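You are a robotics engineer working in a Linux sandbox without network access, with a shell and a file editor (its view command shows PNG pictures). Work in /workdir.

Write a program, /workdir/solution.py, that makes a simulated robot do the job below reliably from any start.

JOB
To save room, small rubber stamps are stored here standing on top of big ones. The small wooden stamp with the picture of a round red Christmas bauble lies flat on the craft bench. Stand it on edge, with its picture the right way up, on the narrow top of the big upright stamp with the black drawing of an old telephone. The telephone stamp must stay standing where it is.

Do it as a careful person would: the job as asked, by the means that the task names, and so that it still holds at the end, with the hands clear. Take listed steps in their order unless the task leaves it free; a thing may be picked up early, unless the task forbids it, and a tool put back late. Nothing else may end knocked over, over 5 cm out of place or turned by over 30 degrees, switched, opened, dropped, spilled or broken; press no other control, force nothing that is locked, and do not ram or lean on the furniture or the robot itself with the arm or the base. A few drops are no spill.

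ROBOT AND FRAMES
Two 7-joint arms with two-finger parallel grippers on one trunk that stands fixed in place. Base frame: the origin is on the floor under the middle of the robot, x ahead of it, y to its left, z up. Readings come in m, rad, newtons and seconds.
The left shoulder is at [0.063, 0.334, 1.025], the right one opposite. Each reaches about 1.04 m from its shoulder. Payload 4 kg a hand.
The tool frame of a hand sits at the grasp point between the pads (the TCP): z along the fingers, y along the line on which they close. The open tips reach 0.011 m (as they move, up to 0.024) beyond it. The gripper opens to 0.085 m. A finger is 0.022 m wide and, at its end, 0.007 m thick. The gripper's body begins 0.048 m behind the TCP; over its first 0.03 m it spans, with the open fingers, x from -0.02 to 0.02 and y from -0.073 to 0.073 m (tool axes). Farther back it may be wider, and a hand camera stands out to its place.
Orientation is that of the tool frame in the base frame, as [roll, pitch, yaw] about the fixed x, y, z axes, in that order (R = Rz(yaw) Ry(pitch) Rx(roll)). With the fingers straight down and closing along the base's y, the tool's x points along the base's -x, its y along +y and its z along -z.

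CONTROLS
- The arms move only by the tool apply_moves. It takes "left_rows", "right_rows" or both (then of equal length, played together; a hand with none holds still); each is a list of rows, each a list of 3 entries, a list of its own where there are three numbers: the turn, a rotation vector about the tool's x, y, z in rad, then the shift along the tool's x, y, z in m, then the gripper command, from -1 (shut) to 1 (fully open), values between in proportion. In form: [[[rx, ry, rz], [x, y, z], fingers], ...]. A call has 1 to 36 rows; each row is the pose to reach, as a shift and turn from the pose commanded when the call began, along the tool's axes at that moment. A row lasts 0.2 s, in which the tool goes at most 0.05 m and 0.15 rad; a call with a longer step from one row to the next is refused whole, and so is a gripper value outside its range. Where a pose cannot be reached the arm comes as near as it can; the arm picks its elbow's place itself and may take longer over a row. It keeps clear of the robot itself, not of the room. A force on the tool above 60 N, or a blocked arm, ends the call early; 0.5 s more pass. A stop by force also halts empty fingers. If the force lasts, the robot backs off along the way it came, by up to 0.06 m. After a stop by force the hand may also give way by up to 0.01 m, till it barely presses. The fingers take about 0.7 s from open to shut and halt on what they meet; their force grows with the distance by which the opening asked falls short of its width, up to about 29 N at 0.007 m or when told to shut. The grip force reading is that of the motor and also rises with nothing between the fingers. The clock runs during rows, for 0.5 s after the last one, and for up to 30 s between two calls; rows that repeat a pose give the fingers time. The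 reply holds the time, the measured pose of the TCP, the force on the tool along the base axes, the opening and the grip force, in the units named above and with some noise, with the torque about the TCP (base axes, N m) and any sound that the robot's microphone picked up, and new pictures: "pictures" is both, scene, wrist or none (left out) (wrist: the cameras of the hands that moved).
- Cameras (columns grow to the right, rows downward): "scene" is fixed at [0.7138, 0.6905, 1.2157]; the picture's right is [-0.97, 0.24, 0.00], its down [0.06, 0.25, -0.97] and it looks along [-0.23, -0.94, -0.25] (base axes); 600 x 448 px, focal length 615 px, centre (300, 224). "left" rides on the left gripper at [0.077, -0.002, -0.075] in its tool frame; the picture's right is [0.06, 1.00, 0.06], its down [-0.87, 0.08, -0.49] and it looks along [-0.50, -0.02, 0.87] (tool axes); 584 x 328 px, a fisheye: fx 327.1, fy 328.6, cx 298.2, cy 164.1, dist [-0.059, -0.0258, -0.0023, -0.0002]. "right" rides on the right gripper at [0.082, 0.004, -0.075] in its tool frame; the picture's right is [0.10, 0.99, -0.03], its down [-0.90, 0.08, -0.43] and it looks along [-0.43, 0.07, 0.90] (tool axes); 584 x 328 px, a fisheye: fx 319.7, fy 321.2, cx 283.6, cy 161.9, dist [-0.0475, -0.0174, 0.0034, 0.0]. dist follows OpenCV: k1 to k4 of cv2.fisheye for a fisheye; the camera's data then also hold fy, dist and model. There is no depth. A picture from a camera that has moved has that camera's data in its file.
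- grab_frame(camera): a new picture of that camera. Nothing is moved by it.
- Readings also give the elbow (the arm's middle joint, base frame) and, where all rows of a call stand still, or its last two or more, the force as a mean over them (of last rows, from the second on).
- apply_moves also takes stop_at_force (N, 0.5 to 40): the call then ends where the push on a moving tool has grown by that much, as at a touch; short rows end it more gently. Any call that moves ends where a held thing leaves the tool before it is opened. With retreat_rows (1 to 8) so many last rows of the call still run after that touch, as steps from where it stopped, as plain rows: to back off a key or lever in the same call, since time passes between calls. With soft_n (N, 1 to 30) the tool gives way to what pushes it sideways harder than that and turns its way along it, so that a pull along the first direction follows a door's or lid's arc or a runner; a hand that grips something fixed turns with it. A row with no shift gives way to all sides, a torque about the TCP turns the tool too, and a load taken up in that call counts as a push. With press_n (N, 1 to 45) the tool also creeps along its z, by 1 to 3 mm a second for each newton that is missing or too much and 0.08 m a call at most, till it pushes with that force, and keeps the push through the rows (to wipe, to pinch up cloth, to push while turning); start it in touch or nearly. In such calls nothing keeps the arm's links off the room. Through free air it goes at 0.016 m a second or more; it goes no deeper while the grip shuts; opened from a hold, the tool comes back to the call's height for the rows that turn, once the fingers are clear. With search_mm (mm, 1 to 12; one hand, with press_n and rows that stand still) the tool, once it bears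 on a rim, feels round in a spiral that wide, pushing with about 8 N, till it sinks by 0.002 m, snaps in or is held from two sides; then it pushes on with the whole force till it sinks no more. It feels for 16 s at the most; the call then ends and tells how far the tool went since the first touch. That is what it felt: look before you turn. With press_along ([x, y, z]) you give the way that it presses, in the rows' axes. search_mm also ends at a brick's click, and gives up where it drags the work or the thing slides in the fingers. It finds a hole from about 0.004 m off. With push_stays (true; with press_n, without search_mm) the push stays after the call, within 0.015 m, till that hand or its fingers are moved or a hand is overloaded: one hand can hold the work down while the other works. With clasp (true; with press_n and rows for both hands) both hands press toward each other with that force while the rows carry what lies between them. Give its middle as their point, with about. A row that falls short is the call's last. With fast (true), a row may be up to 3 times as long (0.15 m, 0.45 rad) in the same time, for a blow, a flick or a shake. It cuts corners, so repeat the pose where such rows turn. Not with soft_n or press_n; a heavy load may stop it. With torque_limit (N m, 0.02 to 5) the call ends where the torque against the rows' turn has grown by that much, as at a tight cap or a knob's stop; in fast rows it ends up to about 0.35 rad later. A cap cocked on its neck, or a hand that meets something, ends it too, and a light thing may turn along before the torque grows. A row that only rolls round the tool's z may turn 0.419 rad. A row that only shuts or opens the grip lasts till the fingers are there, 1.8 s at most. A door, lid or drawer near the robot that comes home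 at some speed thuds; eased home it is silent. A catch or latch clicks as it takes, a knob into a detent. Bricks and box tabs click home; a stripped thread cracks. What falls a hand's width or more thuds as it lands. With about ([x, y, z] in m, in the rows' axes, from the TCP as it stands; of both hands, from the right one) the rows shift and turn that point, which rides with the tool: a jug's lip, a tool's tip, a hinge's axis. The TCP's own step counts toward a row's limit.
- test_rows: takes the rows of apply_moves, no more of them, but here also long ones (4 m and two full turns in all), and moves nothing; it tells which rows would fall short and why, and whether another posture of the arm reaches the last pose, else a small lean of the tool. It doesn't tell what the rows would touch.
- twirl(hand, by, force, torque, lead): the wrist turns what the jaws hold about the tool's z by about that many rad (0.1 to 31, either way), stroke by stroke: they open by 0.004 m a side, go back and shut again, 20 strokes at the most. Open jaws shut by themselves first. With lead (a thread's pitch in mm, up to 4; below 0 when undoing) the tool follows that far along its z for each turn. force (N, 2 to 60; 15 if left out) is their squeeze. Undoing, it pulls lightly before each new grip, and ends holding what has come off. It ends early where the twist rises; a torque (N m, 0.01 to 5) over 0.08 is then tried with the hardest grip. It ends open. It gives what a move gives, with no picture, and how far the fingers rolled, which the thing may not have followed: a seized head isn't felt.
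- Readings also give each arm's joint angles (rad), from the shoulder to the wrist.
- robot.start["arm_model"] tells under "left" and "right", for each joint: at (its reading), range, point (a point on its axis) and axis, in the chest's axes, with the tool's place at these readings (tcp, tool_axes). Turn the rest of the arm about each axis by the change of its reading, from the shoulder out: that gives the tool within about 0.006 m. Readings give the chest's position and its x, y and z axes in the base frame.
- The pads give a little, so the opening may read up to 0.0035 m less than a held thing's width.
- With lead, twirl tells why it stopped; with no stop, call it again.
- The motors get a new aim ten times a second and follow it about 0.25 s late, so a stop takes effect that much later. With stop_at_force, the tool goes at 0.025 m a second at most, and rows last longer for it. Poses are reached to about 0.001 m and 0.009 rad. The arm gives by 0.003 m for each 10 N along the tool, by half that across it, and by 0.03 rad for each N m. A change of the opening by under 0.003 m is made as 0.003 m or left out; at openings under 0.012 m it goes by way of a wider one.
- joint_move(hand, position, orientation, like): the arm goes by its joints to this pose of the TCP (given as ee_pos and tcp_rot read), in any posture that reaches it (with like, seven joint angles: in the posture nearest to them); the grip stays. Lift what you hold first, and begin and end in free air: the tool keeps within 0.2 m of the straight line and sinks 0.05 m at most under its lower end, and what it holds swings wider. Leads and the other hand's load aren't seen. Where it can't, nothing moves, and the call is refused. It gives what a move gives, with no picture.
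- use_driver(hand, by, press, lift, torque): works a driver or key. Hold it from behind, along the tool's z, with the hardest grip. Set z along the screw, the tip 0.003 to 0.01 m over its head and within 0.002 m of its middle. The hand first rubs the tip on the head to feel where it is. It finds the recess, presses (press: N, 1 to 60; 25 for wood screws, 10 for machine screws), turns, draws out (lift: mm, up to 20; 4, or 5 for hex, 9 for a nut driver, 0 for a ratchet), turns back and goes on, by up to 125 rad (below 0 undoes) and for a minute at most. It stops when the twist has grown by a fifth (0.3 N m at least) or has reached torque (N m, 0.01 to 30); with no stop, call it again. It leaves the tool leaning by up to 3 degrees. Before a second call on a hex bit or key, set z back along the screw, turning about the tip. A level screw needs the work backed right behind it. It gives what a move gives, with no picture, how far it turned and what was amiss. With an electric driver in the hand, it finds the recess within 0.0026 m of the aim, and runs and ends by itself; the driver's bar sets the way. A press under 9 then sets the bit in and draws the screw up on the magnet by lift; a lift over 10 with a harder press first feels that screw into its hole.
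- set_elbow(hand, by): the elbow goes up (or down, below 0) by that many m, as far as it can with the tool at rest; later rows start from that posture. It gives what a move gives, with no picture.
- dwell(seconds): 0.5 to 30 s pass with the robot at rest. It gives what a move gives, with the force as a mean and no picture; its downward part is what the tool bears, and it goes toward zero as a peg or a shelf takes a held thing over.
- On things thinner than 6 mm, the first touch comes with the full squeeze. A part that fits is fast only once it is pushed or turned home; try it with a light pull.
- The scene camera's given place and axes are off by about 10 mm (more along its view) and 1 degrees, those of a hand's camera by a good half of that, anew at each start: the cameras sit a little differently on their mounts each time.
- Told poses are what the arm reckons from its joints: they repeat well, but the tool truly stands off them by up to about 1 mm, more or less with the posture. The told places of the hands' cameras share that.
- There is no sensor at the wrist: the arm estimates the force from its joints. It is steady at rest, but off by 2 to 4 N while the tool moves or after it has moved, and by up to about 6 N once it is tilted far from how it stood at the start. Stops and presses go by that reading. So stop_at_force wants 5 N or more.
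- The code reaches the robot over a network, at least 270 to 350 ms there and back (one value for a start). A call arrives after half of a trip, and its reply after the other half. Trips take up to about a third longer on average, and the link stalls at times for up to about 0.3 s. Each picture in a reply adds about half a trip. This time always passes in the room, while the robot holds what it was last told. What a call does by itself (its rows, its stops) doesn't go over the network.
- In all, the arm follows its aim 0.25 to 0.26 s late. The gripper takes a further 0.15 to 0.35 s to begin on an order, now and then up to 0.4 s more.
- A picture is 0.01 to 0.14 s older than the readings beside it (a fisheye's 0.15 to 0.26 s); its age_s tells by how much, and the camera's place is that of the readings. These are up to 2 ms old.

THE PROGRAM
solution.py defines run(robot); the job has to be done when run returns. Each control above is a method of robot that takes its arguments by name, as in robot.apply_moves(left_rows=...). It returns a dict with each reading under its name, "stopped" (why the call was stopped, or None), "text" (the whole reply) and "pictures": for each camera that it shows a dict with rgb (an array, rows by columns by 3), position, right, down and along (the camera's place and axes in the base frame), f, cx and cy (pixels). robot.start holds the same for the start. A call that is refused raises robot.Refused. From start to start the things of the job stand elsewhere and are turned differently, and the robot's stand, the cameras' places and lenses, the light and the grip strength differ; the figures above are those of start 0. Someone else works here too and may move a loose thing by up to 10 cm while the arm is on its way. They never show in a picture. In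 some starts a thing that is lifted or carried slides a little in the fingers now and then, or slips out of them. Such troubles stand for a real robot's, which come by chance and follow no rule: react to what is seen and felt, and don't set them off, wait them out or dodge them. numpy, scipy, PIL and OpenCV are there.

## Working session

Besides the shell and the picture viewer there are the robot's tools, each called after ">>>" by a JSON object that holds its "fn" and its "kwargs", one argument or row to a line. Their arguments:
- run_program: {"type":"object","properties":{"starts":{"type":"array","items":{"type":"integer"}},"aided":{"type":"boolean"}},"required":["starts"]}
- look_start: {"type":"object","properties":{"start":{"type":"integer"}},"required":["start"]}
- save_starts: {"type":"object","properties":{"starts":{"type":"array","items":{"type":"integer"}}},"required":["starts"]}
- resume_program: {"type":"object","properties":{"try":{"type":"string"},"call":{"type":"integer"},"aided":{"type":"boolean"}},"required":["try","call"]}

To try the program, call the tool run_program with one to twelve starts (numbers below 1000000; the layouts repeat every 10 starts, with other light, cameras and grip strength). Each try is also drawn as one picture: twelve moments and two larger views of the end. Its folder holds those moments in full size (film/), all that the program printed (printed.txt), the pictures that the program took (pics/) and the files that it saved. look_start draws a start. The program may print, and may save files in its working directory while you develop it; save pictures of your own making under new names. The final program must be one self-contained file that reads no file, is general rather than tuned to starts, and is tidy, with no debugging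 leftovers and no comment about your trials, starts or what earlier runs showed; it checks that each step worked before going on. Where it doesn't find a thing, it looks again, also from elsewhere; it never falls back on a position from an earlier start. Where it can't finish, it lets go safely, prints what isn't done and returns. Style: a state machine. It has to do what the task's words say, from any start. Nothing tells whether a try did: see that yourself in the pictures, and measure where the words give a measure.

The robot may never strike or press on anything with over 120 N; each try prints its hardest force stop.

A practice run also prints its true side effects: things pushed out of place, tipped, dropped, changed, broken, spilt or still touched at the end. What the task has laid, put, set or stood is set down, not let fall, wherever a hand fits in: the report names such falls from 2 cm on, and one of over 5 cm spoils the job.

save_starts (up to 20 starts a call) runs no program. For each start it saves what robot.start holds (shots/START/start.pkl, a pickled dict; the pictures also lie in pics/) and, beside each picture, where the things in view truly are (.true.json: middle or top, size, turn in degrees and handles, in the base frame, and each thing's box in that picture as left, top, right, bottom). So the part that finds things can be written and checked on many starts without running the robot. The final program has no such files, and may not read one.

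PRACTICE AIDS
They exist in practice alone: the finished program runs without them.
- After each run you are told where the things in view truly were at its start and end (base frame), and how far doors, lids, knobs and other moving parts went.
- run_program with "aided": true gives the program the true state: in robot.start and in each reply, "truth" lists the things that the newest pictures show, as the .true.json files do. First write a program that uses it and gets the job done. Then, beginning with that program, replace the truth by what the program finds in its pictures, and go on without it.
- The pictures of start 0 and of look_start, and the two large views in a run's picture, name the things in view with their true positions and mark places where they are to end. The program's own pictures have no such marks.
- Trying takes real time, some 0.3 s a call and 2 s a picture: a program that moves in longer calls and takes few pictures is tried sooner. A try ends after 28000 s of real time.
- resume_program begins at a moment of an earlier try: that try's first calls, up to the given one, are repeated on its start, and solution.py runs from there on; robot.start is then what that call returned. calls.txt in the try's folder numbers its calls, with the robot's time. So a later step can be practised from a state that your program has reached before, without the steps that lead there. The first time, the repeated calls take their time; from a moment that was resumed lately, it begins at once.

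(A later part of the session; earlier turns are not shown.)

View /workdir/runs/005_start3/film.png

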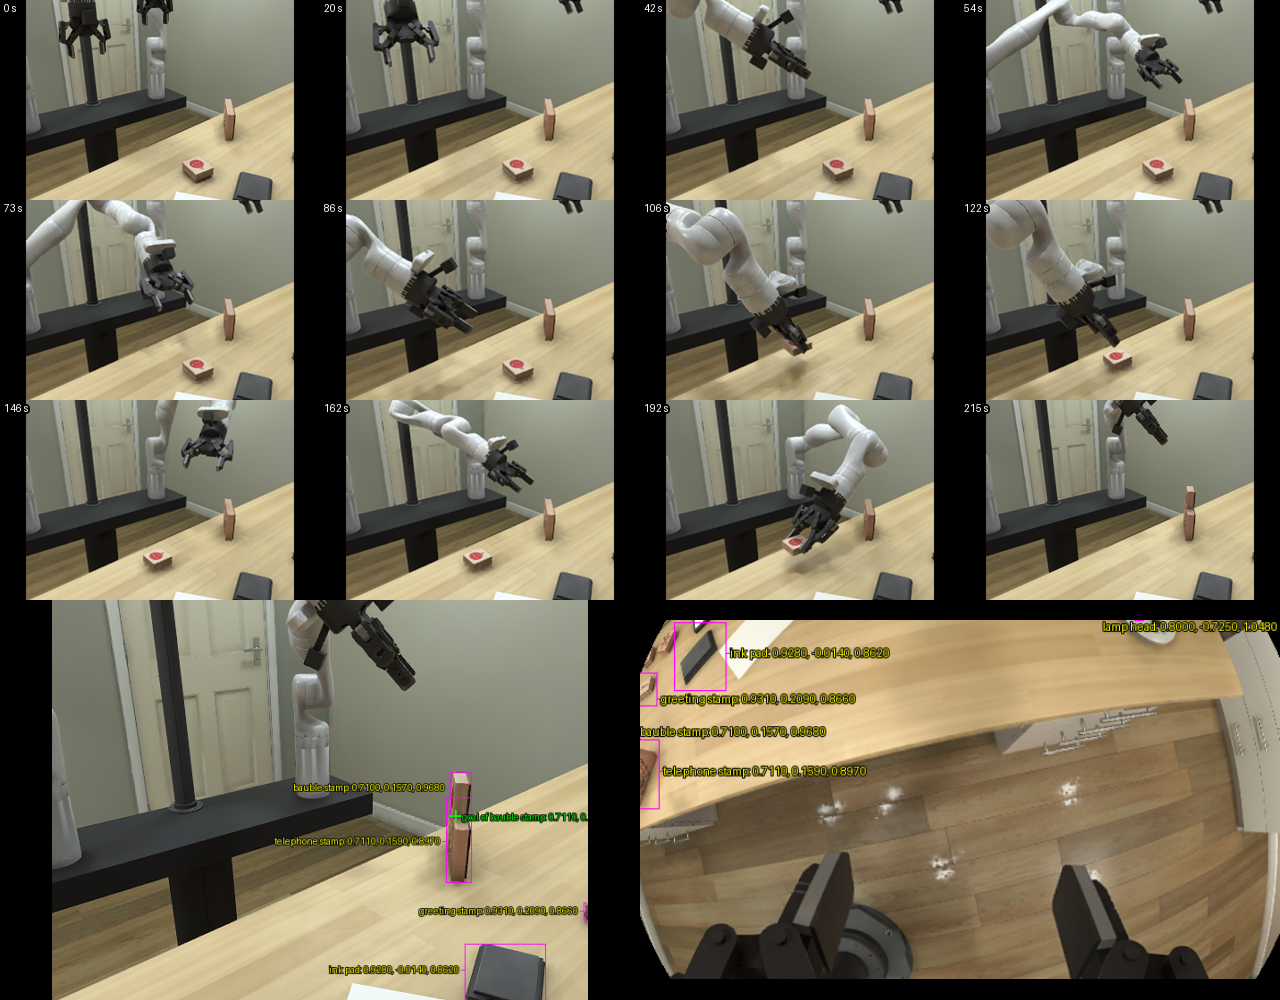

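```bash
cd /workdir/dev && cat build.sh && wc -l *.py && cat a_head.py b_kin.py c_cam.py d_bench.py
```

```text
#!/bin/bash
# build.sh dev|final [extra files]
cd /workdir/dev; m=$1; shift
if [ $m = final ]; then cat [a-i]_*.py "$@" | grep -v '#DEV$' > ../solution.py
else cat [a-i]_*.py "$@" | grep -v '^from [a-i]_.*#DEV$' > ../solution.py; fi
python3 -m py_compile ../solution.py; rm -rf ../__pycache__
   62 a_head.py
   94 b_kin.py
  168 c_cam.py
  107 d_bench.py
   33 devlib.py
  185 e_block.py
  190 f_picture.py
  220 g_plan.py
  138 h_hand.py
  278 i_job.py
   20 k0.py
   15 t1.py
   23 t2.py
   11 t3.py
   15 t4.py
   20 t5.py
    8 t6.py
   13 t7.py
   27 t8.py
   47 x_collect.py
 1674 total
"""Stands the small bauble stamp, picture upright, on the narrow top of the telephone stamp."""
from dataclasses import dataclass, replace
from itertools import chain, product

import cv2
import numpy as np
from scipy import ndimage
from scipy.optimize import least_squares
from scipy.spatial.transform import Rotation

UP = np.array([0.0, 0.0, 1.0])


def turn(vector):
    return Rotation.from_rotvec(vector).as_matrix()


def rotvec(matrix):
    return Rotation.from_matrix(matrix).as_rotvec()


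def norm(v):
    return np.linalg.norm(v, axis=-1)


def unit(v):
    return v / np.maximum(norm(v), 1e-12)[..., None]


@dataclass
class Pose:
    p: np.ndarray
    R: np.ndarray

    def __matmul__(self, other):
        return Pose(self.p + self.R @ other.p, self.R @ other.R)

    def inverse(self):
        return Pose(-self.R.T @ self.p, self.R.T)

    def shifted(self, by):
        return Pose(self.p + by, self.R)

    def nudged(self, step):
        """Shifted by step[:3] and turned by step[3:6], both in its own axes."""
        return self @ Pose(step[:3], turn(step[3:6]))

    def outward(self, points):
        return points @ self.R.T + self.p

    def inward(self, points):
        return (points - self.p) @ self.R

    def angle_to(self, other):
        return norm(rotvec(self.R.T @ other.R))

    def toward(self, other, part):
        return Pose(self.p + part * (other.p - self.p), self.R @ turn(part * rotvec(self.R.T @ other.R)))
import pickle, time  #DEV
np.set_printoptions(precision=4, suppress=True, linewidth=200)  #DEV
_F = open("dev.txt", "w")  #DEV
def log(*a): _F.write(" ".join(f"{x:.4f}" if isinstance(x, float) else str(x) for x in a) + "\n"); _F.flush()  #DEV
from a_head import *  #DEV


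# ---------------------------------------------------------------------------------------------
# Arm geometry
# ---------------------------------------------------------------------------------------------

class Kinematics:
    """Shoulder-elbow-wrist model of one arm, taken from the robot's own description."""

    def __init__(self, start, side):
        model = start["arm_model"][side]
        chest = Pose(np.array(start["chest position"]), np.array(start["chest axes"]).T)
        undo, points, axes = Pose(np.zeros(3), np.eye(3)), [], []
        for at, point, axis in zip(model["at"], np.array(model["point"]), np.array(model["axis"])):
            points.append(undo.outward(point))
            axes.append(undo.R @ axis)
            back = turn(-at * axis)
            undo = undo @ Pose(point - back @ point, back)
        self.shoulder = chest.outward(np.append(points[0][:2], points[1][2]))
        self.upper = points[3][2] - points[1][2]
        self.fore = points[5][2] - points[3][2]
        self.hand = undo.outward(np.array(model["tcp"]))[2] - points[5][2]
        self.stretched_tool = undo.R @ np.array(model["tool_axes"]).T
        self.signs = np.round(np.sum(axes, axis=1))
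        self.low, self.high = np.array(model["range"]).T
        self.reach = self.upper + self.fore - 0.008
        self.outside = np.sign(self.shoulder[1])

    def slack(self, p, R):
        """How much farther the wrist could be from the shoulder."""
        return self.reach - norm(p - self.hand * R[..., 2] - self.shoulder)

    def within_reach(self, pose, spare=0.015):
        """The pose, drawn level toward the shoulder as far as reaching it takes."""
        wrist = pose.p - self.hand * pose.R[:, 2] - self.shoulder
        allowed = np.sqrt(max((self.reach - spare) ** 2 - wrist[2] ** 2, 0.01))
        excess = max(norm(wrist[:2]) - allowed, 0.0)
        return pose.shifted(np.append(-excess * unit(wrist[:2]), 0.0))

    def postures(self, pose):
        """Joint angles for the pose, with the elbow at several places near its top and the wrist either way."""
        wrist = pose.p - self.hand * pose.R[:, 2] - self.shoulder
        line, span = unit(wrist), min(norm(wrist), self.reach)
        along = (self.upper ** 2 - self.fore ** 2 + span ** 2) / (2 * span)
        top = unit(UP - line * line[2])
        found = []
        for swivel in np.radians([-60, -40, -20, 0, 20, 40, 60]):
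            lean = np.cos(swivel) * top + np.sin(swivel) * np.cross(top, line)
            elbow = along * line + np.sqrt(self.upper ** 2 - along ** 2) * lean
            upper, fore = unit(elbow), unit(span * line - elbow)
            hinge = unit(np.cross(upper, fore))
            shoulder = self._zyz(np.column_stack([np.cross(hinge, upper), hinge, upper]), 1)
            in_wrist = np.array([np.cross(hinge, fore), hinge, fore]) @ pose.R @ self.stretched_tool.T
            found += [[*shoulder, np.arccos(upper @ fore), *self._zyz(in_wrist, sign)] for sign in (1, -1)]
        return np.array(found) * self.signs

    @staticmethod
    def _zyz(M, sign):
        return (np.arctan2(sign * M[1, 2], sign * M[0, 2]), sign * np.arccos(np.clip(M[2, 2], -1, 1)),
                np.arctan2(sign * M[2, 1], -sign * M[2, 0]))

    def forward(self, q):
        """For each posture: TCP, tool axes, and the joints' places and axes."""
        R, p = np.tile(np.eye(3), (len(q), 1, 1)), np.tile(self.shoulder, (len(q), 1))
        places, axes = [], []
        for joint, length in enumerate((0, self.upper, 0, self.fore, 0, self.hand, 0)):
            axis, a, b = (1, 2, 0) if joint % 2 else (2, 0, 1)
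            places.append(p)
            axes.append(R[:, :, axis] * self.signs[joint])
            angle = q[:, joint, None] * self.signs[joint]
            R[:, :, a], R[:, :, b] = (np.cos(angle) * R[:, :, a] + np.sin(angle) * R[:, :, b],
                                      np.cos(angle) * R[:, :, b] - np.sin(angle) * R[:, :, a])
            p = p + length * R[:, :, 2]
        return p, R @ self.stretched_tool, np.stack(places, axis=1), np.stack(axes, axis=1)

    def strain(self, postures, path):
        """How awkward the path is from each posture if the joints move as little as they can; inf if impossible."""
        q, worst = np.array(postures, float), np.zeros(len(postures))
        for pose in path:
            before = q
            for _ in range(4):
                p, R, places, axes = self.forward(q)
                error = np.hstack([pose.p - p, 0.5 * np.cross(R.transpose(0, 2, 1), pose.R.T).sum(axis=1)])
                J = np.concatenate([np.cross(axes, p[:, None] - places), axes], axis=2)
                q = q + (J @ np.linalg.solve(J.transpose(0, 2, 1) @ J + 1e-4 * np.eye(6), error[..., None]))[..., 0]
            margin = np.delete(np.minimum(q - self.low, self.high - q), 3, axis=1).min(axis=1)
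            jump = np.abs(q - before).max(axis=1)
            elbow = places[:, 3] - self.shoulder
            strain = (np.maximum(0.4 - margin, 0) + np.maximum(jump - 0.3, 0) + 3 * np.maximum(0.12 - elbow[:, 2], 0))
            strain[(margin < 0.08) | (jump > 0.8) | (norm(error) > 0.004) | (elbow[:, 2] < 0.03)] = np.inf
            worst = np.maximum(worst, strain)
        self.last = q  #DEV
        return worst
from b_kin import *  #DEV


# ---------------------------------------------------------------------------------------------
# Cameras
# ---------------------------------------------------------------------------------------------

class View:
    """One picture; mount is the camera's shared correction (shift and turn in its own axes)."""

    def __init__(self, picture, mount, tool=None, opening=0.085):
        self.rgb = np.asarray(picture["rgb"], np.float32)
        axes = np.array([picture["right"], picture["down"], picture["along"]], float).T
        self.told = Pose(np.array(picture["position"], float), turn(rotvec(axes)))
        self.focal = np.array([picture["f"], picture.get("fy", picture["f"])], float)
        self.centre = np.array([picture["cx"], picture["cy"]], float) - 0.5
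        self.dist = np.array(picture["dist"], float) if picture.get("model") == "fisheye" else None
        self.mount, self.tool = mount, tool
        self.size = np.array(self.rgb.shape[1::-1])
        self.usable = self._usable_pixels(opening)

    @property
    def pose(self):
        return self.told.nudged(self.mount)

    def _bent(self, angle):
        return angle * np.polyval(np.append(self.dist[::-1], 1.0), angle ** 2)

    def project(self, points):
        local = self.pose.inward(points)
        aside = np.maximum(norm(local[..., :2]), 1e-9)
        angle = np.arctan2(aside, local[..., 2])
        radius = np.tan(angle) if self.dist is None else self._bent(angle)
        radius = np.where(angle < 1.25, radius, 10.0)
        return local[..., :2] * (radius / aside)[..., None] * self.focal + self.centre

    def local_rays(self, pixels):
        flat = (np.asarray(pixels, float) - self.centre) / self.focal
        radius = np.maximum(norm(flat), 1e-9)
        angle = np.arctan(radius)
        if self.dist is not None:
            for _ in range(12):
                angle = np.minimum(angle + radius - self._bent(angle), 1.4)
        return np.concatenate([flat * (np.sin(angle) / radius)[..., None], np.cos(angle)[..., None]], axis=-1)

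    def rays(self, pixels):
        return self.local_rays(pixels) @ self.pose.R.T

    def at_height(self, pixels, z):
        rays, eye = self.rays(pixels), self.pose.p
        return eye + rays * ((z - eye[2]) / np.minimum(rays[..., 2:], -1e-3))

    def sample(self, points, image=None):
        """The image's values where a 2-d array of points falls, and whether each point is in plain view."""
        pixels = self.project(points).astype(np.float32)
        values = cv2.remap(self.rgb if image is None else image, pixels, None, cv2.INTER_LINEAR,
                           borderMode=cv2.BORDER_REPLICATE)
        return values, cv2.remap(self.usable, pixels, None, cv2.INTER_NEAREST) > 0

    def _usable_pixels(self, opening):
        """Leaves out the lens's dark rim and the hand's own fingers."""
        usable = np.ones(self.rgb.shape[:2], np.uint8)
        if self.tool is not None:
            rows, columns = np.indices(usable.shape)
            usable[norm((np.stack([columns, rows], axis=-1) - self.centre) / self.focal) > 0.9] = 0
            dark = (cv2.blur(self.rgb.max(axis=2), (3, 3)) < 60).astype(np.uint8)
            labels = cv2.connectedComponents(cv2.morphologyEx(dark, cv2.MORPH_OPEN, np.ones((5, 5))))[1]
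            usable[np.isin(labels, labels[-1][labels[-1] > 0])] = 0
            for side in (-1, 1):
                corners = [(x, side * (opening / 2 + y), tip_reach(opening) + z)
                           for x in (-0.012, 0.012) for y in (0.0, 0.014) for z in (0.001, -0.036)]
                outline = cv2.convexHull(self.project(self.tool.outward(np.array(corners))).astype(np.int32))
                cv2.fillConvexPoly(usable, outline, 0)
        return cv2.erode(usable, np.ones((5, 5)), borderValue=0)


def tip_reach(opening):
    """How far the fingertips stand beyond the TCP."""
    return np.interp(opening, [0.0, 0.024, 0.052, 0.07, 0.085], [0.024, 0.0237, 0.0205, 0.0165, 0.011])


class Grid:
    """A level raster over the work area: rows along x, columns along y."""

    def __init__(self, step, x=(0.4, 1.15), y=(-0.6, 0.6)):
        self.step, self.origin = step, np.array([x[0], y[0]])
        self.xy = np.stack(np.meshgrid(np.arange(*x, step), np.arange(*y, step), indexing="ij"), axis=-1)

    def points(self, z):
        return np.dstack([self.xy, np.full(self.xy.shape[:2], z)])

    def place(self, cells, z):
        return np.column_stack([self.origin + np.reshape(cells, (-1, 2)) * self.step, np.full(len(cells), z)])

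    def read(self, raster, points):
        cells = np.round((points[..., :2] - self.origin) / self.step).astype(int)
        cells = np.clip(cells, 0, np.array(raster.shape[:2]) - 1)
        return raster[cells[..., 0], cells[..., 1]]


def matching_rays(views, z):
    """Corners seen in two views, found in their projections on a level plane: (i, j, rays in i, rays in j)."""
    grid, half, search = Grid(0.00125), 8, 26
    flat = []
    for view in views:
        grey, seen = view.sample(grid.points(z), view.rgb.mean(axis=2))
        seen &= unit(view.pose.p - grid.points(z))[..., 2] > 0.4
        inner = cv2.erode(seen.astype(np.uint8), np.ones((2 * half + 3,) * 2), borderValue=0)
        rim = half + search
        inner[:rim] = inner[-rim - 1:] = inner[:, :rim] = inner[:, -rim - 1:] = 0
        flat.append((cv2.GaussianBlur(grey, (0, 0), 0.9), inner))
    pairs = []
    for i, (grey, inner) in enumerate(flat):
        for j in range(i + 1, len(flat)):
            other, other_inner = flat[j]
            corners = cv2.goodFeaturesToTrack(grey, 120, 0.001, 8, mask=inner & other_inner, blockSize=9)
            here, there = [], []
            for c, r in ([] if corners is None else corners[:, 0].astype(int)):
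                fit = cv2.matchTemplate(other[r - rim:r + rim + 1, c - rim:c + rim + 1],
                                        grey[r - half:r + half + 1, c - half:c + half + 1], cv2.TM_CCOEFF_NORMED)
                a, b = np.unravel_index(fit.argmax(), fit.shape)
                if fit[a, b] < 0.85 or min(a, b) < 1 or max(a, b) >= 2 * search:
                    continue
                near = fit[a - 1:a + 2, b - 1:b + 2].astype(float)
                slope = np.array([near[2, 1] - near[0, 1], near[1, 2] - near[1, 0]]) / 2
                mixed = (near[2, 2] + near[0, 0] - near[2, 0] - near[0, 2]) / 4
                curve = -np.array([[near[:, 1] @ [1, -2, 1], mixed], [mixed, near[1] @ [1, -2, 1]]])
                if np.linalg.eigvalsh(curve)[0] > 0.012 and other_inner[r + a - search, c + b - search]:
                    here.append((r, c))
                    there.append(np.array([r + a - search, c + b - search]) + np.linalg.solve(curve, slope))
            if here:
                pairs.append((i, j, views[i].local_rays(views[i].project(grid.place(here, z))),
                              views[j].local_rays(views[j].project(grid.place(there, z)))))
    return pairs


def crossings(poses, pairs):
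    """For each pair of rays: the angle by which they miss each other, and where they come closest."""
    misses, points = [], []
    for i, j, rays_i, rays_j in pairs:
        a, b, base = rays_i @ poses[i].R.T, rays_j @ poses[j].R.T, poses[j].p - poses[i].p
        across = np.cross(a, b)
        far = np.sum(np.cross(base, b) * across, axis=1) / np.maximum(norm(across) ** 2, 1e-6)
        misses.append(across @ base / np.maximum(np.hypot(norm(np.cross(base, a)), norm(np.cross(base, b))), 1e-6))
        points.append(poses[i].p + a * far[:, None])
    return np.concatenate(misses), np.concatenate(points)


def calibrate(views, z):
    """Corrects the views' shared mount; returns the points seen twice."""
    pairs = matching_rays(views, z)
    if sum(len(pair[2]) for pair in pairs) < 30:
        return np.zeros((0, 3))
    spread = np.concatenate([np.repeat([0.004, 0.007], 3)] + [np.repeat([0.0003, 0.0007], 3)] * len(views))

    def poses(x):
        return [view.told.nudged(x[:6]).nudged(own) for view, own in zip(views, x[6:].reshape(-1, 6))]

    def residuals(x, noise):
        miss = crossings(poses(x), pairs)[0] / noise
        return np.concatenate([0.5 * miss / np.sqrt(1 + miss ** 2 / 4), x / spread])

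    x = np.append(views[0].mount, np.zeros(6 * len(views)))
    for noise in (0.006, 0.002, 0.0008):
        x = least_squares(residuals, x, x_scale=spread, args=(noise,), max_nfev=12).x
    views[0].mount[:] = x[:6]
    miss, points = crossings(poses(x), pairs)
    return points[np.abs(miss) < 0.0015]
from c_cam import *  #DEV


# ---------------------------------------------------------------------------------------------
# The bench
# ---------------------------------------------------------------------------------------------

def smooth(image, sigma):
    return cv2.GaussianBlur(image, (0, 0), sigma)


def log_colour(view):
    return np.log(view.rgb + 25)


def grain(view):
    grey = log_colour(view).mean(axis=2)
    fine = smooth(grey, 1.2) - smooth(grey, 4.0)
    return fine / np.sqrt(smooth(fine ** 2, 6.0) + 1e-6)


def agreement(views, grains, points):
    """Per point: the summed products of the grain in all pairs of views, and the number of pairs."""
    values, seen = map(np.array, zip(*(view.sample(points, g) for view, g in zip(views, grains))))
    values, count = values * seen, seen.sum(axis=0)
    return values.sum(axis=0) ** 2 - (values ** 2).sum(axis=0), count * (count - 1)


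def bench_height(views, guess, span):
    """The level at which the wood grain of all views coincides, or None."""
    grid, grains = Grid(0.004, x=(0.5, 0.95), y=(-0.45, 0.45)), [grain(view) for view in views]

    def score(z):
        products, pairs = agreement(views, grains, grid.points(z))
        return products.sum() / (pairs.sum() + 3000)

    best = max(guess + np.arange(-span, span, 0.003), key=score)
    best = max(best + np.arange(-0.003, 0.003, 0.0003), key=score)
    log("bench", best, score(best))  #DEV
    return best if score(best) > 0.06 else None


class Bench:
    """The bench top's height, its front edge, and where it is bare apart from the given stamps."""

    def __init__(self, views, z, stamps):
        self.z, self.grid = z, Grid(0.002)
        points = self.grid.points(z)
        layers = []
        for view in views:
            colour, seen = view.sample(points, smooth(log_colour(view), 0.8))
            seen &= unit(view.pose.p - points)[..., 2] > 0.35
            for stamp in stamps:
                seen &= ~stamp.hides(view.pose.p, points, 0.01)
            layers.append((colour, seen, np.hypot(*np.gradient(smooth(colour.mean(axis=2), 0.8)))))
        looks = sum(seen for _, seen, _ in layers)
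        slopes = sum(seen * np.minimum(slope, 0.06) for _, seen, slope in layers) / np.maximum(looks, 1)
        self.edge = self._front_edge(views, slopes, min(stamp.pose.p[0] for stamp in stamps))
        inside = self.depth(points) > 0.012
        plain = flat = 0
        for colour, seen, slope in layers:
            wood = seen & inside & (self.depth(points) < 0.25)
            off = colour - np.median(colour[wood if wood.any() else seen], axis=0)
            shade = off.mean(axis=2)
            marked = (norm(off - shade[..., None]) > 0.16) | (np.abs(shade + 0.05) > 0.36) | (slope > 0.035)
            marked = cv2.morphologyEx((marked & seen).astype(np.uint8), cv2.MORPH_CLOSE, np.ones((9, 9))) > 0
            paper = ((shade > 0.08) & (off[..., 2] > off[..., 0] + 0.08)).astype(np.uint8)
            paper = cv2.dilate(cv2.erode(paper, disc(13)), disc(18)) > 0
            plain, flat = plain + (seen & ~marked & ~paper), flat + (seen & (paper | ~marked))
        apart = np.min([stamp.distance(points) for stamp in stamps], axis=0)

        def distance_to(marked):
            solid = cv2.morphologyEx((marked & (apart > 0.008)).astype(np.uint8), cv2.MORPH_OPEN, disc(3))
            return ndimage.distance_transform_edt(solid == 0) * self.grid.step

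        self.bare = distance_to(~inside | (plain < 0.4 * looks) | (looks == 0) & (apart > 0.04))
        self.level = distance_to(inside & (flat < 0.4 * looks))

    def _front_edge(self, views, slopes, nearest):
        """The straight line behind which the views agree on the grain and before which they don't."""
        products, pairs = agreement(views, [grain(view) for view in views], self.grid.points(self.z))
        agreed = smooth(products / np.maximum(pairs, 1), 5)
        x, lean = np.meshgrid(np.arange(0.4, nearest, 0.002), np.arange(-0.35, 0.35, 0.005))
        y = np.linspace(-0.4, 0.4, 80)
        lines = np.stack(np.broadcast_arrays(x[..., None] + lean[..., None] * y, y), axis=-1)
        change = (self.grid.read(agreed, lines + (0.035, 0)) - self.grid.read(agreed, lines - (0.035, 0))).mean(axis=2)
        best = np.argmax(self.grid.read(slopes, lines).mean(axis=2) * (0.05 + np.maximum(change, 0)))
        return x.flat[best], lean.flat[best]

    def depth(self, points):
        """Distance behind the front edge."""
        return points[..., 0] - self.edge[0] - self.edge[1] * points[..., 1]

    def room(self, points):
        """Distance to anything but bare bench."""
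        return self.grid.read(self.bare, points)

    def clutter_distance(self, points):
        """Distance to anything that stands up from the bench."""
        return self.grid.read(self.level, points)

    def mark_taken(self, point):
        self.bare = np.minimum(self.bare, np.maximum(norm(self.grid.xy - point[:2]) - 0.04, 0))


def disc(radius):
    return cv2.getStructuringElement(cv2.MORPH_ELLIPSE, (2 * radius + 1,) * 2)
```

```bash
cd /workdir/dev && cat e_block.py f_picture.py
```

```text
from d_bench import *  #DEV


# ---------------------------------------------------------------------------------------------
# Stamps: x to the picture's right, z to its top, y from the picture to the rubber die
# ---------------------------------------------------------------------------------------------

DIE_DEPTH = 0.005
CORNERS = np.array([(x, y, z) for x in (-1, 1) for y in (-1, 1) for z in (-1, 1)], float)


@dataclass
class Stamp:
    half: np.ndarray
    die: tuple
    pose: Pose = None
    score: float = 0.0

    def at(self, pose):
        return replace(self, pose=pose)

    def boxes(self):
        """Middle and half size of the wooden block and of the die."""
        return [(np.zeros(3), self.half),
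                (np.array([0, self.half[1] + DIE_DEPTH / 2, 0]),
                 np.array([self.half[0] * self.die[0], DIE_DEPTH / 2, self.half[2] * self.die[1]]))]

    def corners(self):
        return np.vstack([middle + CORNERS * half for middle, half in self.boxes()])

    def rest_height(self, R):
        """Height of the middle over the lowest corner."""
        return -(self.corners() @ R[2]).min()

    def hides(self, eye, points, grow=-0.0003):
        """Whether the stamp lies between the eye and each point."""
        start = self.pose.inward(points)
        way = self.pose.inward(eye) - start + 1e-12
        hidden = np.zeros(points.shape[:-1], bool)
        for middle, half in self.boxes():
            a, b = (middle - half - grow - start) / way, (middle + half + grow - start) / way
            hidden |= np.maximum(np.minimum(a, b).max(axis=-1), 0) < np.minimum(np.maximum(a, b).min(axis=-1), 1)
        return hidden

    def distance(self, points):
        low, high = self.corners().min(axis=0), self.corners().max(axis=0)
        local = self.pose.inward(points)
        return norm(local - np.clip(local, low, high))

    def edge_pieces(self, like):
        """Points along short pieces of all edges (pieces, 5, 3), cut up as for the stamp like."""
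        pieces = []
        for (middle, half), (_, like_half) in zip(self.boxes(), like.boxes()):
            for axis in range(3):
                count = int(like_half[axis] / 0.005 + 0.3)
                for corner in CORNERS[CORNERS[:, axis] > 0]:
                    line = np.tile(corner, (5 * count, 1))
                    line[:, axis] = np.linspace(-1, 1, 5 * count + 2)[1:-1]
                    pieces.append((middle + line * half).reshape(count, 5, 3))
        return self.pose.outward(np.concatenate(pieces))


TELEPHONE = Stamp(np.array([0.0635, 0.0095, 0.043]), (0.846, 0.92))
BAUBLE = Stamp(np.array([0.026, 0.0095, 0.028]), (0.74, 0.87))


def on_level(pose, step):
    """The pose shifted along the base's x, y and z and turned about the vertical."""
    return Pose(pose.p + step[:3], turn(UP * step[3]) @ pose.R)


def edge_profiles(view, vary, spread, others):
    """For each visible piece of edge: nearby image edges (offsets, strengths) and its offset per parameter."""
    stamp = vary(np.zeros(len(spread)))
    points = stamp.edge_pieces(stamp)
    visible = view.sample(points)[1] & ~stamp.hides(view.pose.p, points)
    for other in others:
        visible &= ~other.hides(view.pose.p, points, 0.003)
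    pixels = view.project(points)
    run = pixels[:, -1] - pixels[:, 0]
    keep = visible.all(axis=1) & (norm(run) > 2.5)
    if not keep.any():
        return None
    pixels, normal = pixels[keep], unit(run[keep])[:, ::-1] * (1, -1)
    offsets = np.arange(-PROFILE, PROFILE + 0.1, 0.5)
    across = (pixels[:, :, None] + offsets[:, None] * normal[:, None, None]).reshape(-1, len(offsets), 2)
    colour = cv2.remap(smooth(log_colour(view), 0.6), across.astype(np.float32), None, cv2.INTER_LINEAR,
                       borderMode=cv2.BORDER_REPLICATE).reshape(len(pixels), 5, -1, 3).mean(axis=1)
    change = 2 * ndimage.gaussian_filter1d(colour, 1.2, axis=1, order=1)
    change = norm(2 * change - change.mean(axis=2, keepdims=True))
    before, here, after = change[:, :-2], change[:, 1:-1], change[:, 2:]
    strength = ((here > before) & (here >= after)) * here ** 2 / (here ** 2 + 0.045 ** 2)
    where = offsets[1:-1] + 0.25 * np.clip((after - before) / np.maximum(2 * here - before - after, 1e-6), -1, 1)
    strongest = np.argsort(-strength, axis=1)[:, :8]
    moved = [view.project(vary(step).edge_pieces(stamp)[keep, 2]) - pixels[:, 2] for step in 0.1 * np.diag(spread)]
    return (np.take_along_axis(where, strongest, 1), np.take_along_axis(strength, strongest, 1),
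            10 * np.einsum("pnk,nk->np", moved, normal))


PROFILE = 18


def fit_edges(views, vary, spread, others=()):
    """The stamp vary(x), with x of the order of spread, whose edges best lie on edges of the pictures."""
    spread = np.array(spread)
    found = [p for p in (edge_profiles(view, vary, spread, others) for view in views) if p is not None]
    if not found:
        return replace(vary(0 * spread), score=0.0)
    where, strength, slope = (np.concatenate(part) for part in zip(*found))
    offsets, pieces = np.arange(-PROFILE, PROFILE, 0.2), np.arange(len(where))
    chance = np.random.default_rng(0)
    best = np.zeros((1, len(spread)))
    for width, scatter in ((2.0, 1.0), (1.5, 0.4), (1.1, 0.2), (0.8, 0.1), (0.8, 0.04), (0.8, 0.02)):
        near = (strength[..., None] * np.exp(-0.5 * ((offsets - where[..., None]) / width) ** 2)).max(axis=1)
        near -= near.mean(axis=1, keepdims=True)
        tries = best[np.arange(900) % len(best)] + scatter * chance.standard_normal((900, len(spread)))
        tries[:len(best)] = best
        cells = np.clip(np.round((tries @ slope.T + PROFILE) / 0.2).astype(int), 0, len(offsets) - 1)
        scores = near[pieces, cells].sum(axis=1) - 0.25 * np.sum(tries ** 2, axis=1)
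        best = tries[np.argsort(-scores)[:12]]
    return replace(vary(best[0] * spread), score=scores.max() / (len(pieces) + 15))


def fit_telephone(views, stamp, spread, others=()):
    """Refines the big stamp; spread is the doubt in its x, y, top height, yaw and, if given, scale."""
    def vary(x):
        growth = stamp.half * (x[4] if len(x) > 4 else 0.0)
        return replace(stamp, half=stamp.half + growth, pose=on_level(stamp.pose, x).shifted(-growth * UP))
    return fit_edges(views, vary, spread, others)


def redness(rgb):
    return np.log((rgb[..., 0] + 8) / (rgb[..., 1] + 8))


def telephone_look(views, stamp):
    """Share of the views of its two large faces that show red rubber behind and a black drawing in front."""
    votes = []
    for view in views:
        facing = unit(stamp.pose.inward(view.pose.p))[1]
        x, z = np.meshgrid(*[np.linspace(-0.72, 0.72, 40)] * 2)
        y = 1 + DIE_DEPTH / stamp.half[1] if facing > 0 else -1
        face, seen = view.sample(stamp.pose.outward(np.dstack([x, 0 * x + y, z]) * stamp.half))
        top, top_seen = view.sample(stamp.pose.outward(np.dstack([x, z / 2, 0 * x + 1]) * stamp.half))
        if abs(facing) < 0.25 or min(seen.mean(), top_seen.mean()) < 0.5:
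            continue
        red = np.median(redness(face[seen])) - np.median(redness(top[top_seen])) > 0.23
        shaded = np.median(face[seen]) < 0.85 * np.median(top[top_seen])
        strokes = cv2.morphologyEx(np.log(face.mean(axis=2) + 10), cv2.MORPH_BLACKHAT, np.ones((7, 7)))[seen] > 0.2
        votes.append(shaded and (red if facing > 0 else not red and strokes.mean() > 0.08))
    stamp.votes = votes  #DEV
    return np.mean(votes) if votes else 0.3


def find_telephone(views, z):
    """Looks for the long narrow top at its height over the bench and tests the best places in full."""
    grid = Grid(0.002)
    points = grid.points(z + 2 * TELEPHONE.half[2])
    edges, looks = [], 0
    for view in views:
        colour, seen = view.sample(points, smooth(log_colour(view), 1.0))
        seen &= unit(view.pose.p - points)[..., 2] > 0.35
        along_x, along_y = np.gradient(colour, axis=(0, 1))
        doubled = np.sum((along_x + 1j * along_y) ** 2, axis=2)
        edges.append((seen * np.abs(doubled) / (np.abs(doubled) + 0.05 ** 2), np.angle(doubled)))
        looks = looks + seen
    yaws, scores = np.radians(np.arange(0, 180, 5)), []
    cells = (np.moveaxis(np.indices((75, 75)), 0, -1) - 37) * grid.step
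    for yaw in yaws:
        along, across = np.abs(np.moveaxis(cells @ turn(UP * yaw)[:2, :2], -1, 0))
        sides = np.exp(-0.5 * ((across - TELEPHONE.half[1]) / 0.0025) ** 2) * (along < TELEPHONE.half[0])
        lined = sum(weight * np.maximum(-np.cos(angle - 2 * yaw), 0) ** 6 for weight, angle in edges)
        scores.append(cv2.filter2D((lined / (looks + 1.5)).astype(np.float32), -1, sides))
    peak, turned = np.max(scores, axis=0), np.argmax(scores, axis=0)
    peaks = np.argwhere((peak == ndimage.maximum_filter(peak, 9)) & (looks > 0))
    found = []
    for r, c in sorted(peaks, key=lambda cell: -peak[tuple(cell)])[:8]:
        for yaw in yaws[turned[r, c]] + np.array([0, np.pi]):
            pose = Pose(np.append(grid.xy[r, c], z + TELEPHONE.half[2]), turn(UP * yaw))
            stamp = fit_telephone(views, TELEPHONE.at(pose), [0.008, 0.008, 0.003, 0.06])
            if stamp.score > 0.1:
                stamp = fit_telephone(views, stamp, [0.003, 0.003, 0.002, 0.02, 0.02])
                found.append(replace(stamp, score=stamp.score * (0.3 + 0.7 * telephone_look(views, stamp))))
    log("tel", sorted([(round(float(s.score), 2), s.pose.p[:2].round(3).tolist()) for s in found])[::-1][:5])  #DEV
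    return max((s for s in found if s.score > 0.15), key=lambda s: s.score, default=None)
from e_block import *  #DEV


# ---------------------------------------------------------------------------------------------
# The bauble picture, printed on the front and repeated in rubber on the back
# ---------------------------------------------------------------------------------------------

TEXEL = 0.0005
FACE_X, FACE_Z = np.meshgrid(np.arange(-52, 53) * TEXEL, np.arange(-56, 57) * TEXEL)


def draw_face(rubber):
    """One large face of the small stamp; measures in mm from its middle."""
    x, z = np.meshgrid((np.arange(420) - 209.5) / 8, (np.arange(452) - 225.5) / 8)
    ball = np.hypot(x, z + 4.0) - 16.3
    cap = np.maximum(np.abs(x) - 3.4, np.abs(z - 13.7) - 2.0)
    lines = (np.abs(ball) < 0.45) & (cap > 0) | (np.abs(cap) < 0.35) | (np.abs(np.hypot(x, z - 18.9) - 2.9) < 0.35)
    for level in (-3.1, -12.3):
        lines |= (np.abs(z - level - 3.1 * (1 - np.cos(x / 9.8))) < 0.35) & (ball < 0)
    face = np.full(x.shape + (3,), (205, 190, 170), np.float32)
    if rubber:
        die = 1000 * BAUBLE.boxes()[1][1]
        face[(np.abs(x) < die[0]) & (np.abs(z) < die[2])] = (150, 85, 70)
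        face[lines] = (75, 50, 45)
    else:
        face[ball < 0] = (190, 75, 65)
        face[cap < 0] = (215, 180, 70)
        for star_x, star_z in ((-9.3, -6.0), (0.0, -7.1), (9.3, -6.0)):
            face[np.hypot(x - star_x, z - star_z) < 1.5] = (225, 215, 210)
        face[lines] = (45, 40, 40)
    return cv2.resize(face, FACE_X.shape[::-1], interpolation=cv2.INTER_AREA)


FACES = {False: draw_face(False), True: draw_face(True)}


def face_points(stamp, rubber):
    scale = stamp.half[0] / BAUBLE.half[0]
    y = stamp.half[1] + DIE_DEPTH if rubber else -stamp.half[1]
    return np.dstack([FACE_X * scale, np.full_like(FACE_X, y), FACE_Z * scale])


def face_masks(rubber):
    """The parts of a face on which colour and on which fine lines are compared."""
    half, rims = (BAUBLE.boxes()[1][1], (-0.003, 0.0015)) if rubber else (BAUBLE.half, (0.003, 0.003))
    return [(np.abs(FACE_X) < half[0] - rim) & (np.abs(FACE_Z) < half[2] - rim) for rim in rims]


def standardised(values, mask):
    """Zero mean and unit length over the mask, along the last axis."""
    mean = (values * mask).sum(axis=-1, keepdims=True) / np.maximum(mask.sum(axis=-1, keepdims=True), 1)
    return unit((values - mean) * mask)


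def face_features(rgb, masks, blur):
    """Colour and fine lines of a face, both free of the light's strength and of soft shadows."""
    def spread_out(values, mask, sigma):
        return smooth(values * mask, sigma) / np.maximum(smooth(mask.astype(np.float32), sigma), 1e-3)

    grey = np.log(rgb @ np.float32([0.5, 0.4, 0.1]) + 10)
    layers = (spread_out(redness(rgb), masks[0], blur + 0.7),
              spread_out(grey, masks[1], blur) - spread_out(grey, masks[1], 3 + 2 * blur))
    return np.array([standardised(layer.ravel(), mask.ravel()) for layer, mask in zip(layers, masks)])


def facing(stamp, eyes):
    """For eyes in the stamp's frame: whether they see the rubber side, and the sine of their angle over it."""
    rubber = eyes[..., 1] > 0
    return rubber, (np.abs(eyes[..., 1]) - stamp.half[1] - DIE_DEPTH * rubber) / norm(eyes)


def expected_face(view, stamp, blur):
    """How the face turned to the view should look in it: (rubber, masks, features, weight), or None."""
    rubber, steepness = facing(stamp, stamp.pose.inward(view.pose.p))
    points = stamp.pose.outward(face_points(stamp, rubber))
    seen = view.sample(points)[1]
    masks = [mask & seen for mask in face_masks(rubber)]
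    if steepness < 0.08 or masks[1].sum() < 0.35 * face_masks(rubber)[1].sum():
        return None
    pixels = view.project(points[56:58, 52:54])
    stretch = np.array([pixels[0, 1] - pixels[0, 0], pixels[1, 0] - pixels[0, 0]])
    kernel = np.exp(-0.5 * (norm(np.dstack(np.meshgrid(*[np.arange(-12, 13)] * 2)) @ stretch) / 0.85) ** 2)
    face = cv2.filter2D(FACES[rubber], -1, kernel / kernel.sum())
    weight = 0.4 * np.sqrt(min(abs(np.linalg.det(stretch)), 1.0) * masks[0].sum())
    return rubber, masks, face_features(face, masks, blur), weight


def fit_picture(views, vary, spread, blurs=(4.0, 2.0, 1.0)):
    """The stamp vary(x), with x of the order of spread, whose picture best matches the views."""
    spread = np.array(spread)
    x, score = np.zeros(len(spread)), 0.0
    for blur in blurs:
        expected = [(view, expected_face(view, vary(x * spread), blur)) for view in views]
        expected = [(view, *entry) for view, entry in expected if entry]
        if not expected:
            return replace(vary(x * spread), score=0.0)

        def differences(step):
            stamp = vary(step * spread)
            return np.array([weight * (face_features(view.sample(stamp.pose.outward(face_points(stamp, rubber)))[0],
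                                                     masks, blur) - features)
                             for view, rubber, masks, features, weight in expected])

        probes = np.eye(len(x)) * 0.1
        slopes = np.array([(differences(x + probe) - differences(x - probe)).ravel() / 0.2 for probe in probes])
        for _ in range(7):
            x = x - np.linalg.solve(slopes @ slopes.T + np.eye(len(x)), slopes @ differences(x).ravel() + x)
        match = 1 - 0.5 * np.sum(differences(x) ** 2, axis=(0, 2)) / sum(entry[-1] ** 2 for entry in expected)
        score = match.min()
    return replace(vary(x * spread), score=score)


def likeliest(view, stamp, p, R, count):
    """Of many poses (p, R), those whose coarse look best matches the view, as (score, pose)."""
    rubber, steepness = facing(stamp, np.einsum("ni,nij->nj", view.pose.p - p, R))
    colours, ranked = smooth(view.rgb, 1.0), []
    for side in (False, True):
        chosen = np.flatnonzero((rubber == side) & (steepness > 0.1))
        if len(chosen):
            masks = [mask[::4, ::4].ravel() for mask in face_masks(side)]
            face = smooth(FACES[side], 2.5)[::4, ::4].reshape(-1, 3)
            points = face_points(stamp, side)[::4, ::4].reshape(-1, 3)
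            rgb, seen = view.sample(p[chosen, None] + points @ R[chosen].transpose(0, 2, 1), colours)
            scores = sum(np.sum(standardised(layer(rgb), mask & seen) * standardised(layer(face), mask & seen), axis=1)
                         for layer, mask in zip((redness, lambda c: np.log(c[..., 0] + 10)), masks)) / 2
            ranked += [(score, Pose(p[i], R[i])) for score, i in zip(scores * (seen.mean(axis=1) > 0.4), chosen)]
    distinct = []
    for score, pose in sorted(ranked, key=lambda entry: -entry[0])[:60]:
        if len(distinct) < count and all(pose.angle_to(other) > 0.35 for _, other in distinct):
            distinct.append((score, pose))
    return distinct


RESTS = turn(np.pi / 2 * np.array([(-1, 0, 0), (0, 0, 0), (0, 1, 0), (0, -1, 0), (0, 2, 0), (1, 0, 0)]))
GOOD_MATCH = 0.75


def resting_turns(count):
    """Picture up, upright, on either side, upside down and picture down, each at count yaws."""
    return (turn(np.outer(np.arange(count) * 2 * np.pi / count, UP))[None] @ RESTS[:, None]).reshape(-1, 3, 3)


def fit_resting(views, stamp, sized=False):
    """Refines a stamp that rests on something level, and its size too if asked."""
    def vary(x):
        return replace(stamp, half=stamp.half * (1 + x[4] if sized else 1), pose=on_level(stamp.pose, x))
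    return fit_picture(views, vary, [0.004, 0.004, 0.003, 0.15, 0.03][:4 + sized])


def find_bauble(view, stamp, z):
    """The small stamp resting on any of its faces at height z, or None."""
    red = smooth(redness(view.rgb), 1.0)
    red = ((red > np.median(red[view.usable > 0]) + 0.22) & (view.usable > 0)).astype(np.uint8)
    _, _, stats, middles = cv2.connectedComponentsWithStats(cv2.morphologyEx(red, cv2.MORPH_CLOSE, np.ones((3, 3))))
    R = resting_turns(36)
    heights = np.array([z + stamp.rest_height(one) for one in R])
    guesses = []
    for middle in middles[1:][stats[1:, cv2.CC_STAT_AREA] > 60]:
        anchors = np.array([(0, -stamp.half[1], -0.004), (0, stamp.half[1] + DIE_DEPTH, 0)])
        offsets = np.einsum("nij,nj->ni", R, anchors[(R[:, :, 1] @ view.rays(middle) < 0).astype(int)])
        p = view.at_height(middle, (heights + offsets[:, 2])[:, None]) - offsets
        guesses += likeliest(view, stamp, p, R, 5)
    guesses = sorted(guesses, key=lambda entry: -entry[0])[:10]
    best = replace(stamp, score=0.0)
    for score, pose in guesses:
        if score > 0.45 and best.score < 0.93:
            found = fit_resting([view], stamp.at(pose))
            LOG.append((round(score, 2), round(float(found.score), 2), found.pose))  #DEV
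            best = max(best, found, key=lambda one: one.score)
    return best if best.score > GOOD_MATCH else None
LOG = []  #DEV


def fit_held(view, stamp, held):
    """The stamp between the fingers, where it may have slid and turned from the pose held; None if unclear."""
    def vary_from(pose):
        return lambda x: stamp.at(view.tool @ Pose(pose.p + x[:3], turn(x[3:]) @ pose.R))

    spread = [0.002, 0.001, 0.002, 0.01, 0.05, 0.01]
    best = fit_picture([view], vary_from(held), spread)
    if best.score < 0.85:
        slides = np.array(list(product(*[np.arange(-0.018, 0.019, 0.003)] * 2, np.arange(-0.8, 0.81, 0.1))))
        p = view.tool.outward(held.p + np.insert(slides[:, :2], 1, 0, axis=1))
        R = view.tool.R @ turn(np.outer(slides[:, 2], (0, 1, 0))) @ held.R
        for _, pose in likeliest(view, stamp, p, R, 3):
            best = max(best, fit_picture([view], vary_from(view.tool.inverse() @ pose), spread), key=lambda s: s.score)
    if best.score > GOOD_MATCH:
        return best
    best = fit_edges([view], vary_from(held), [0.003, 0.0005, 0.003, 0.005, 0.08, 0.005])
    return best if best.score > 0.25 else None
```

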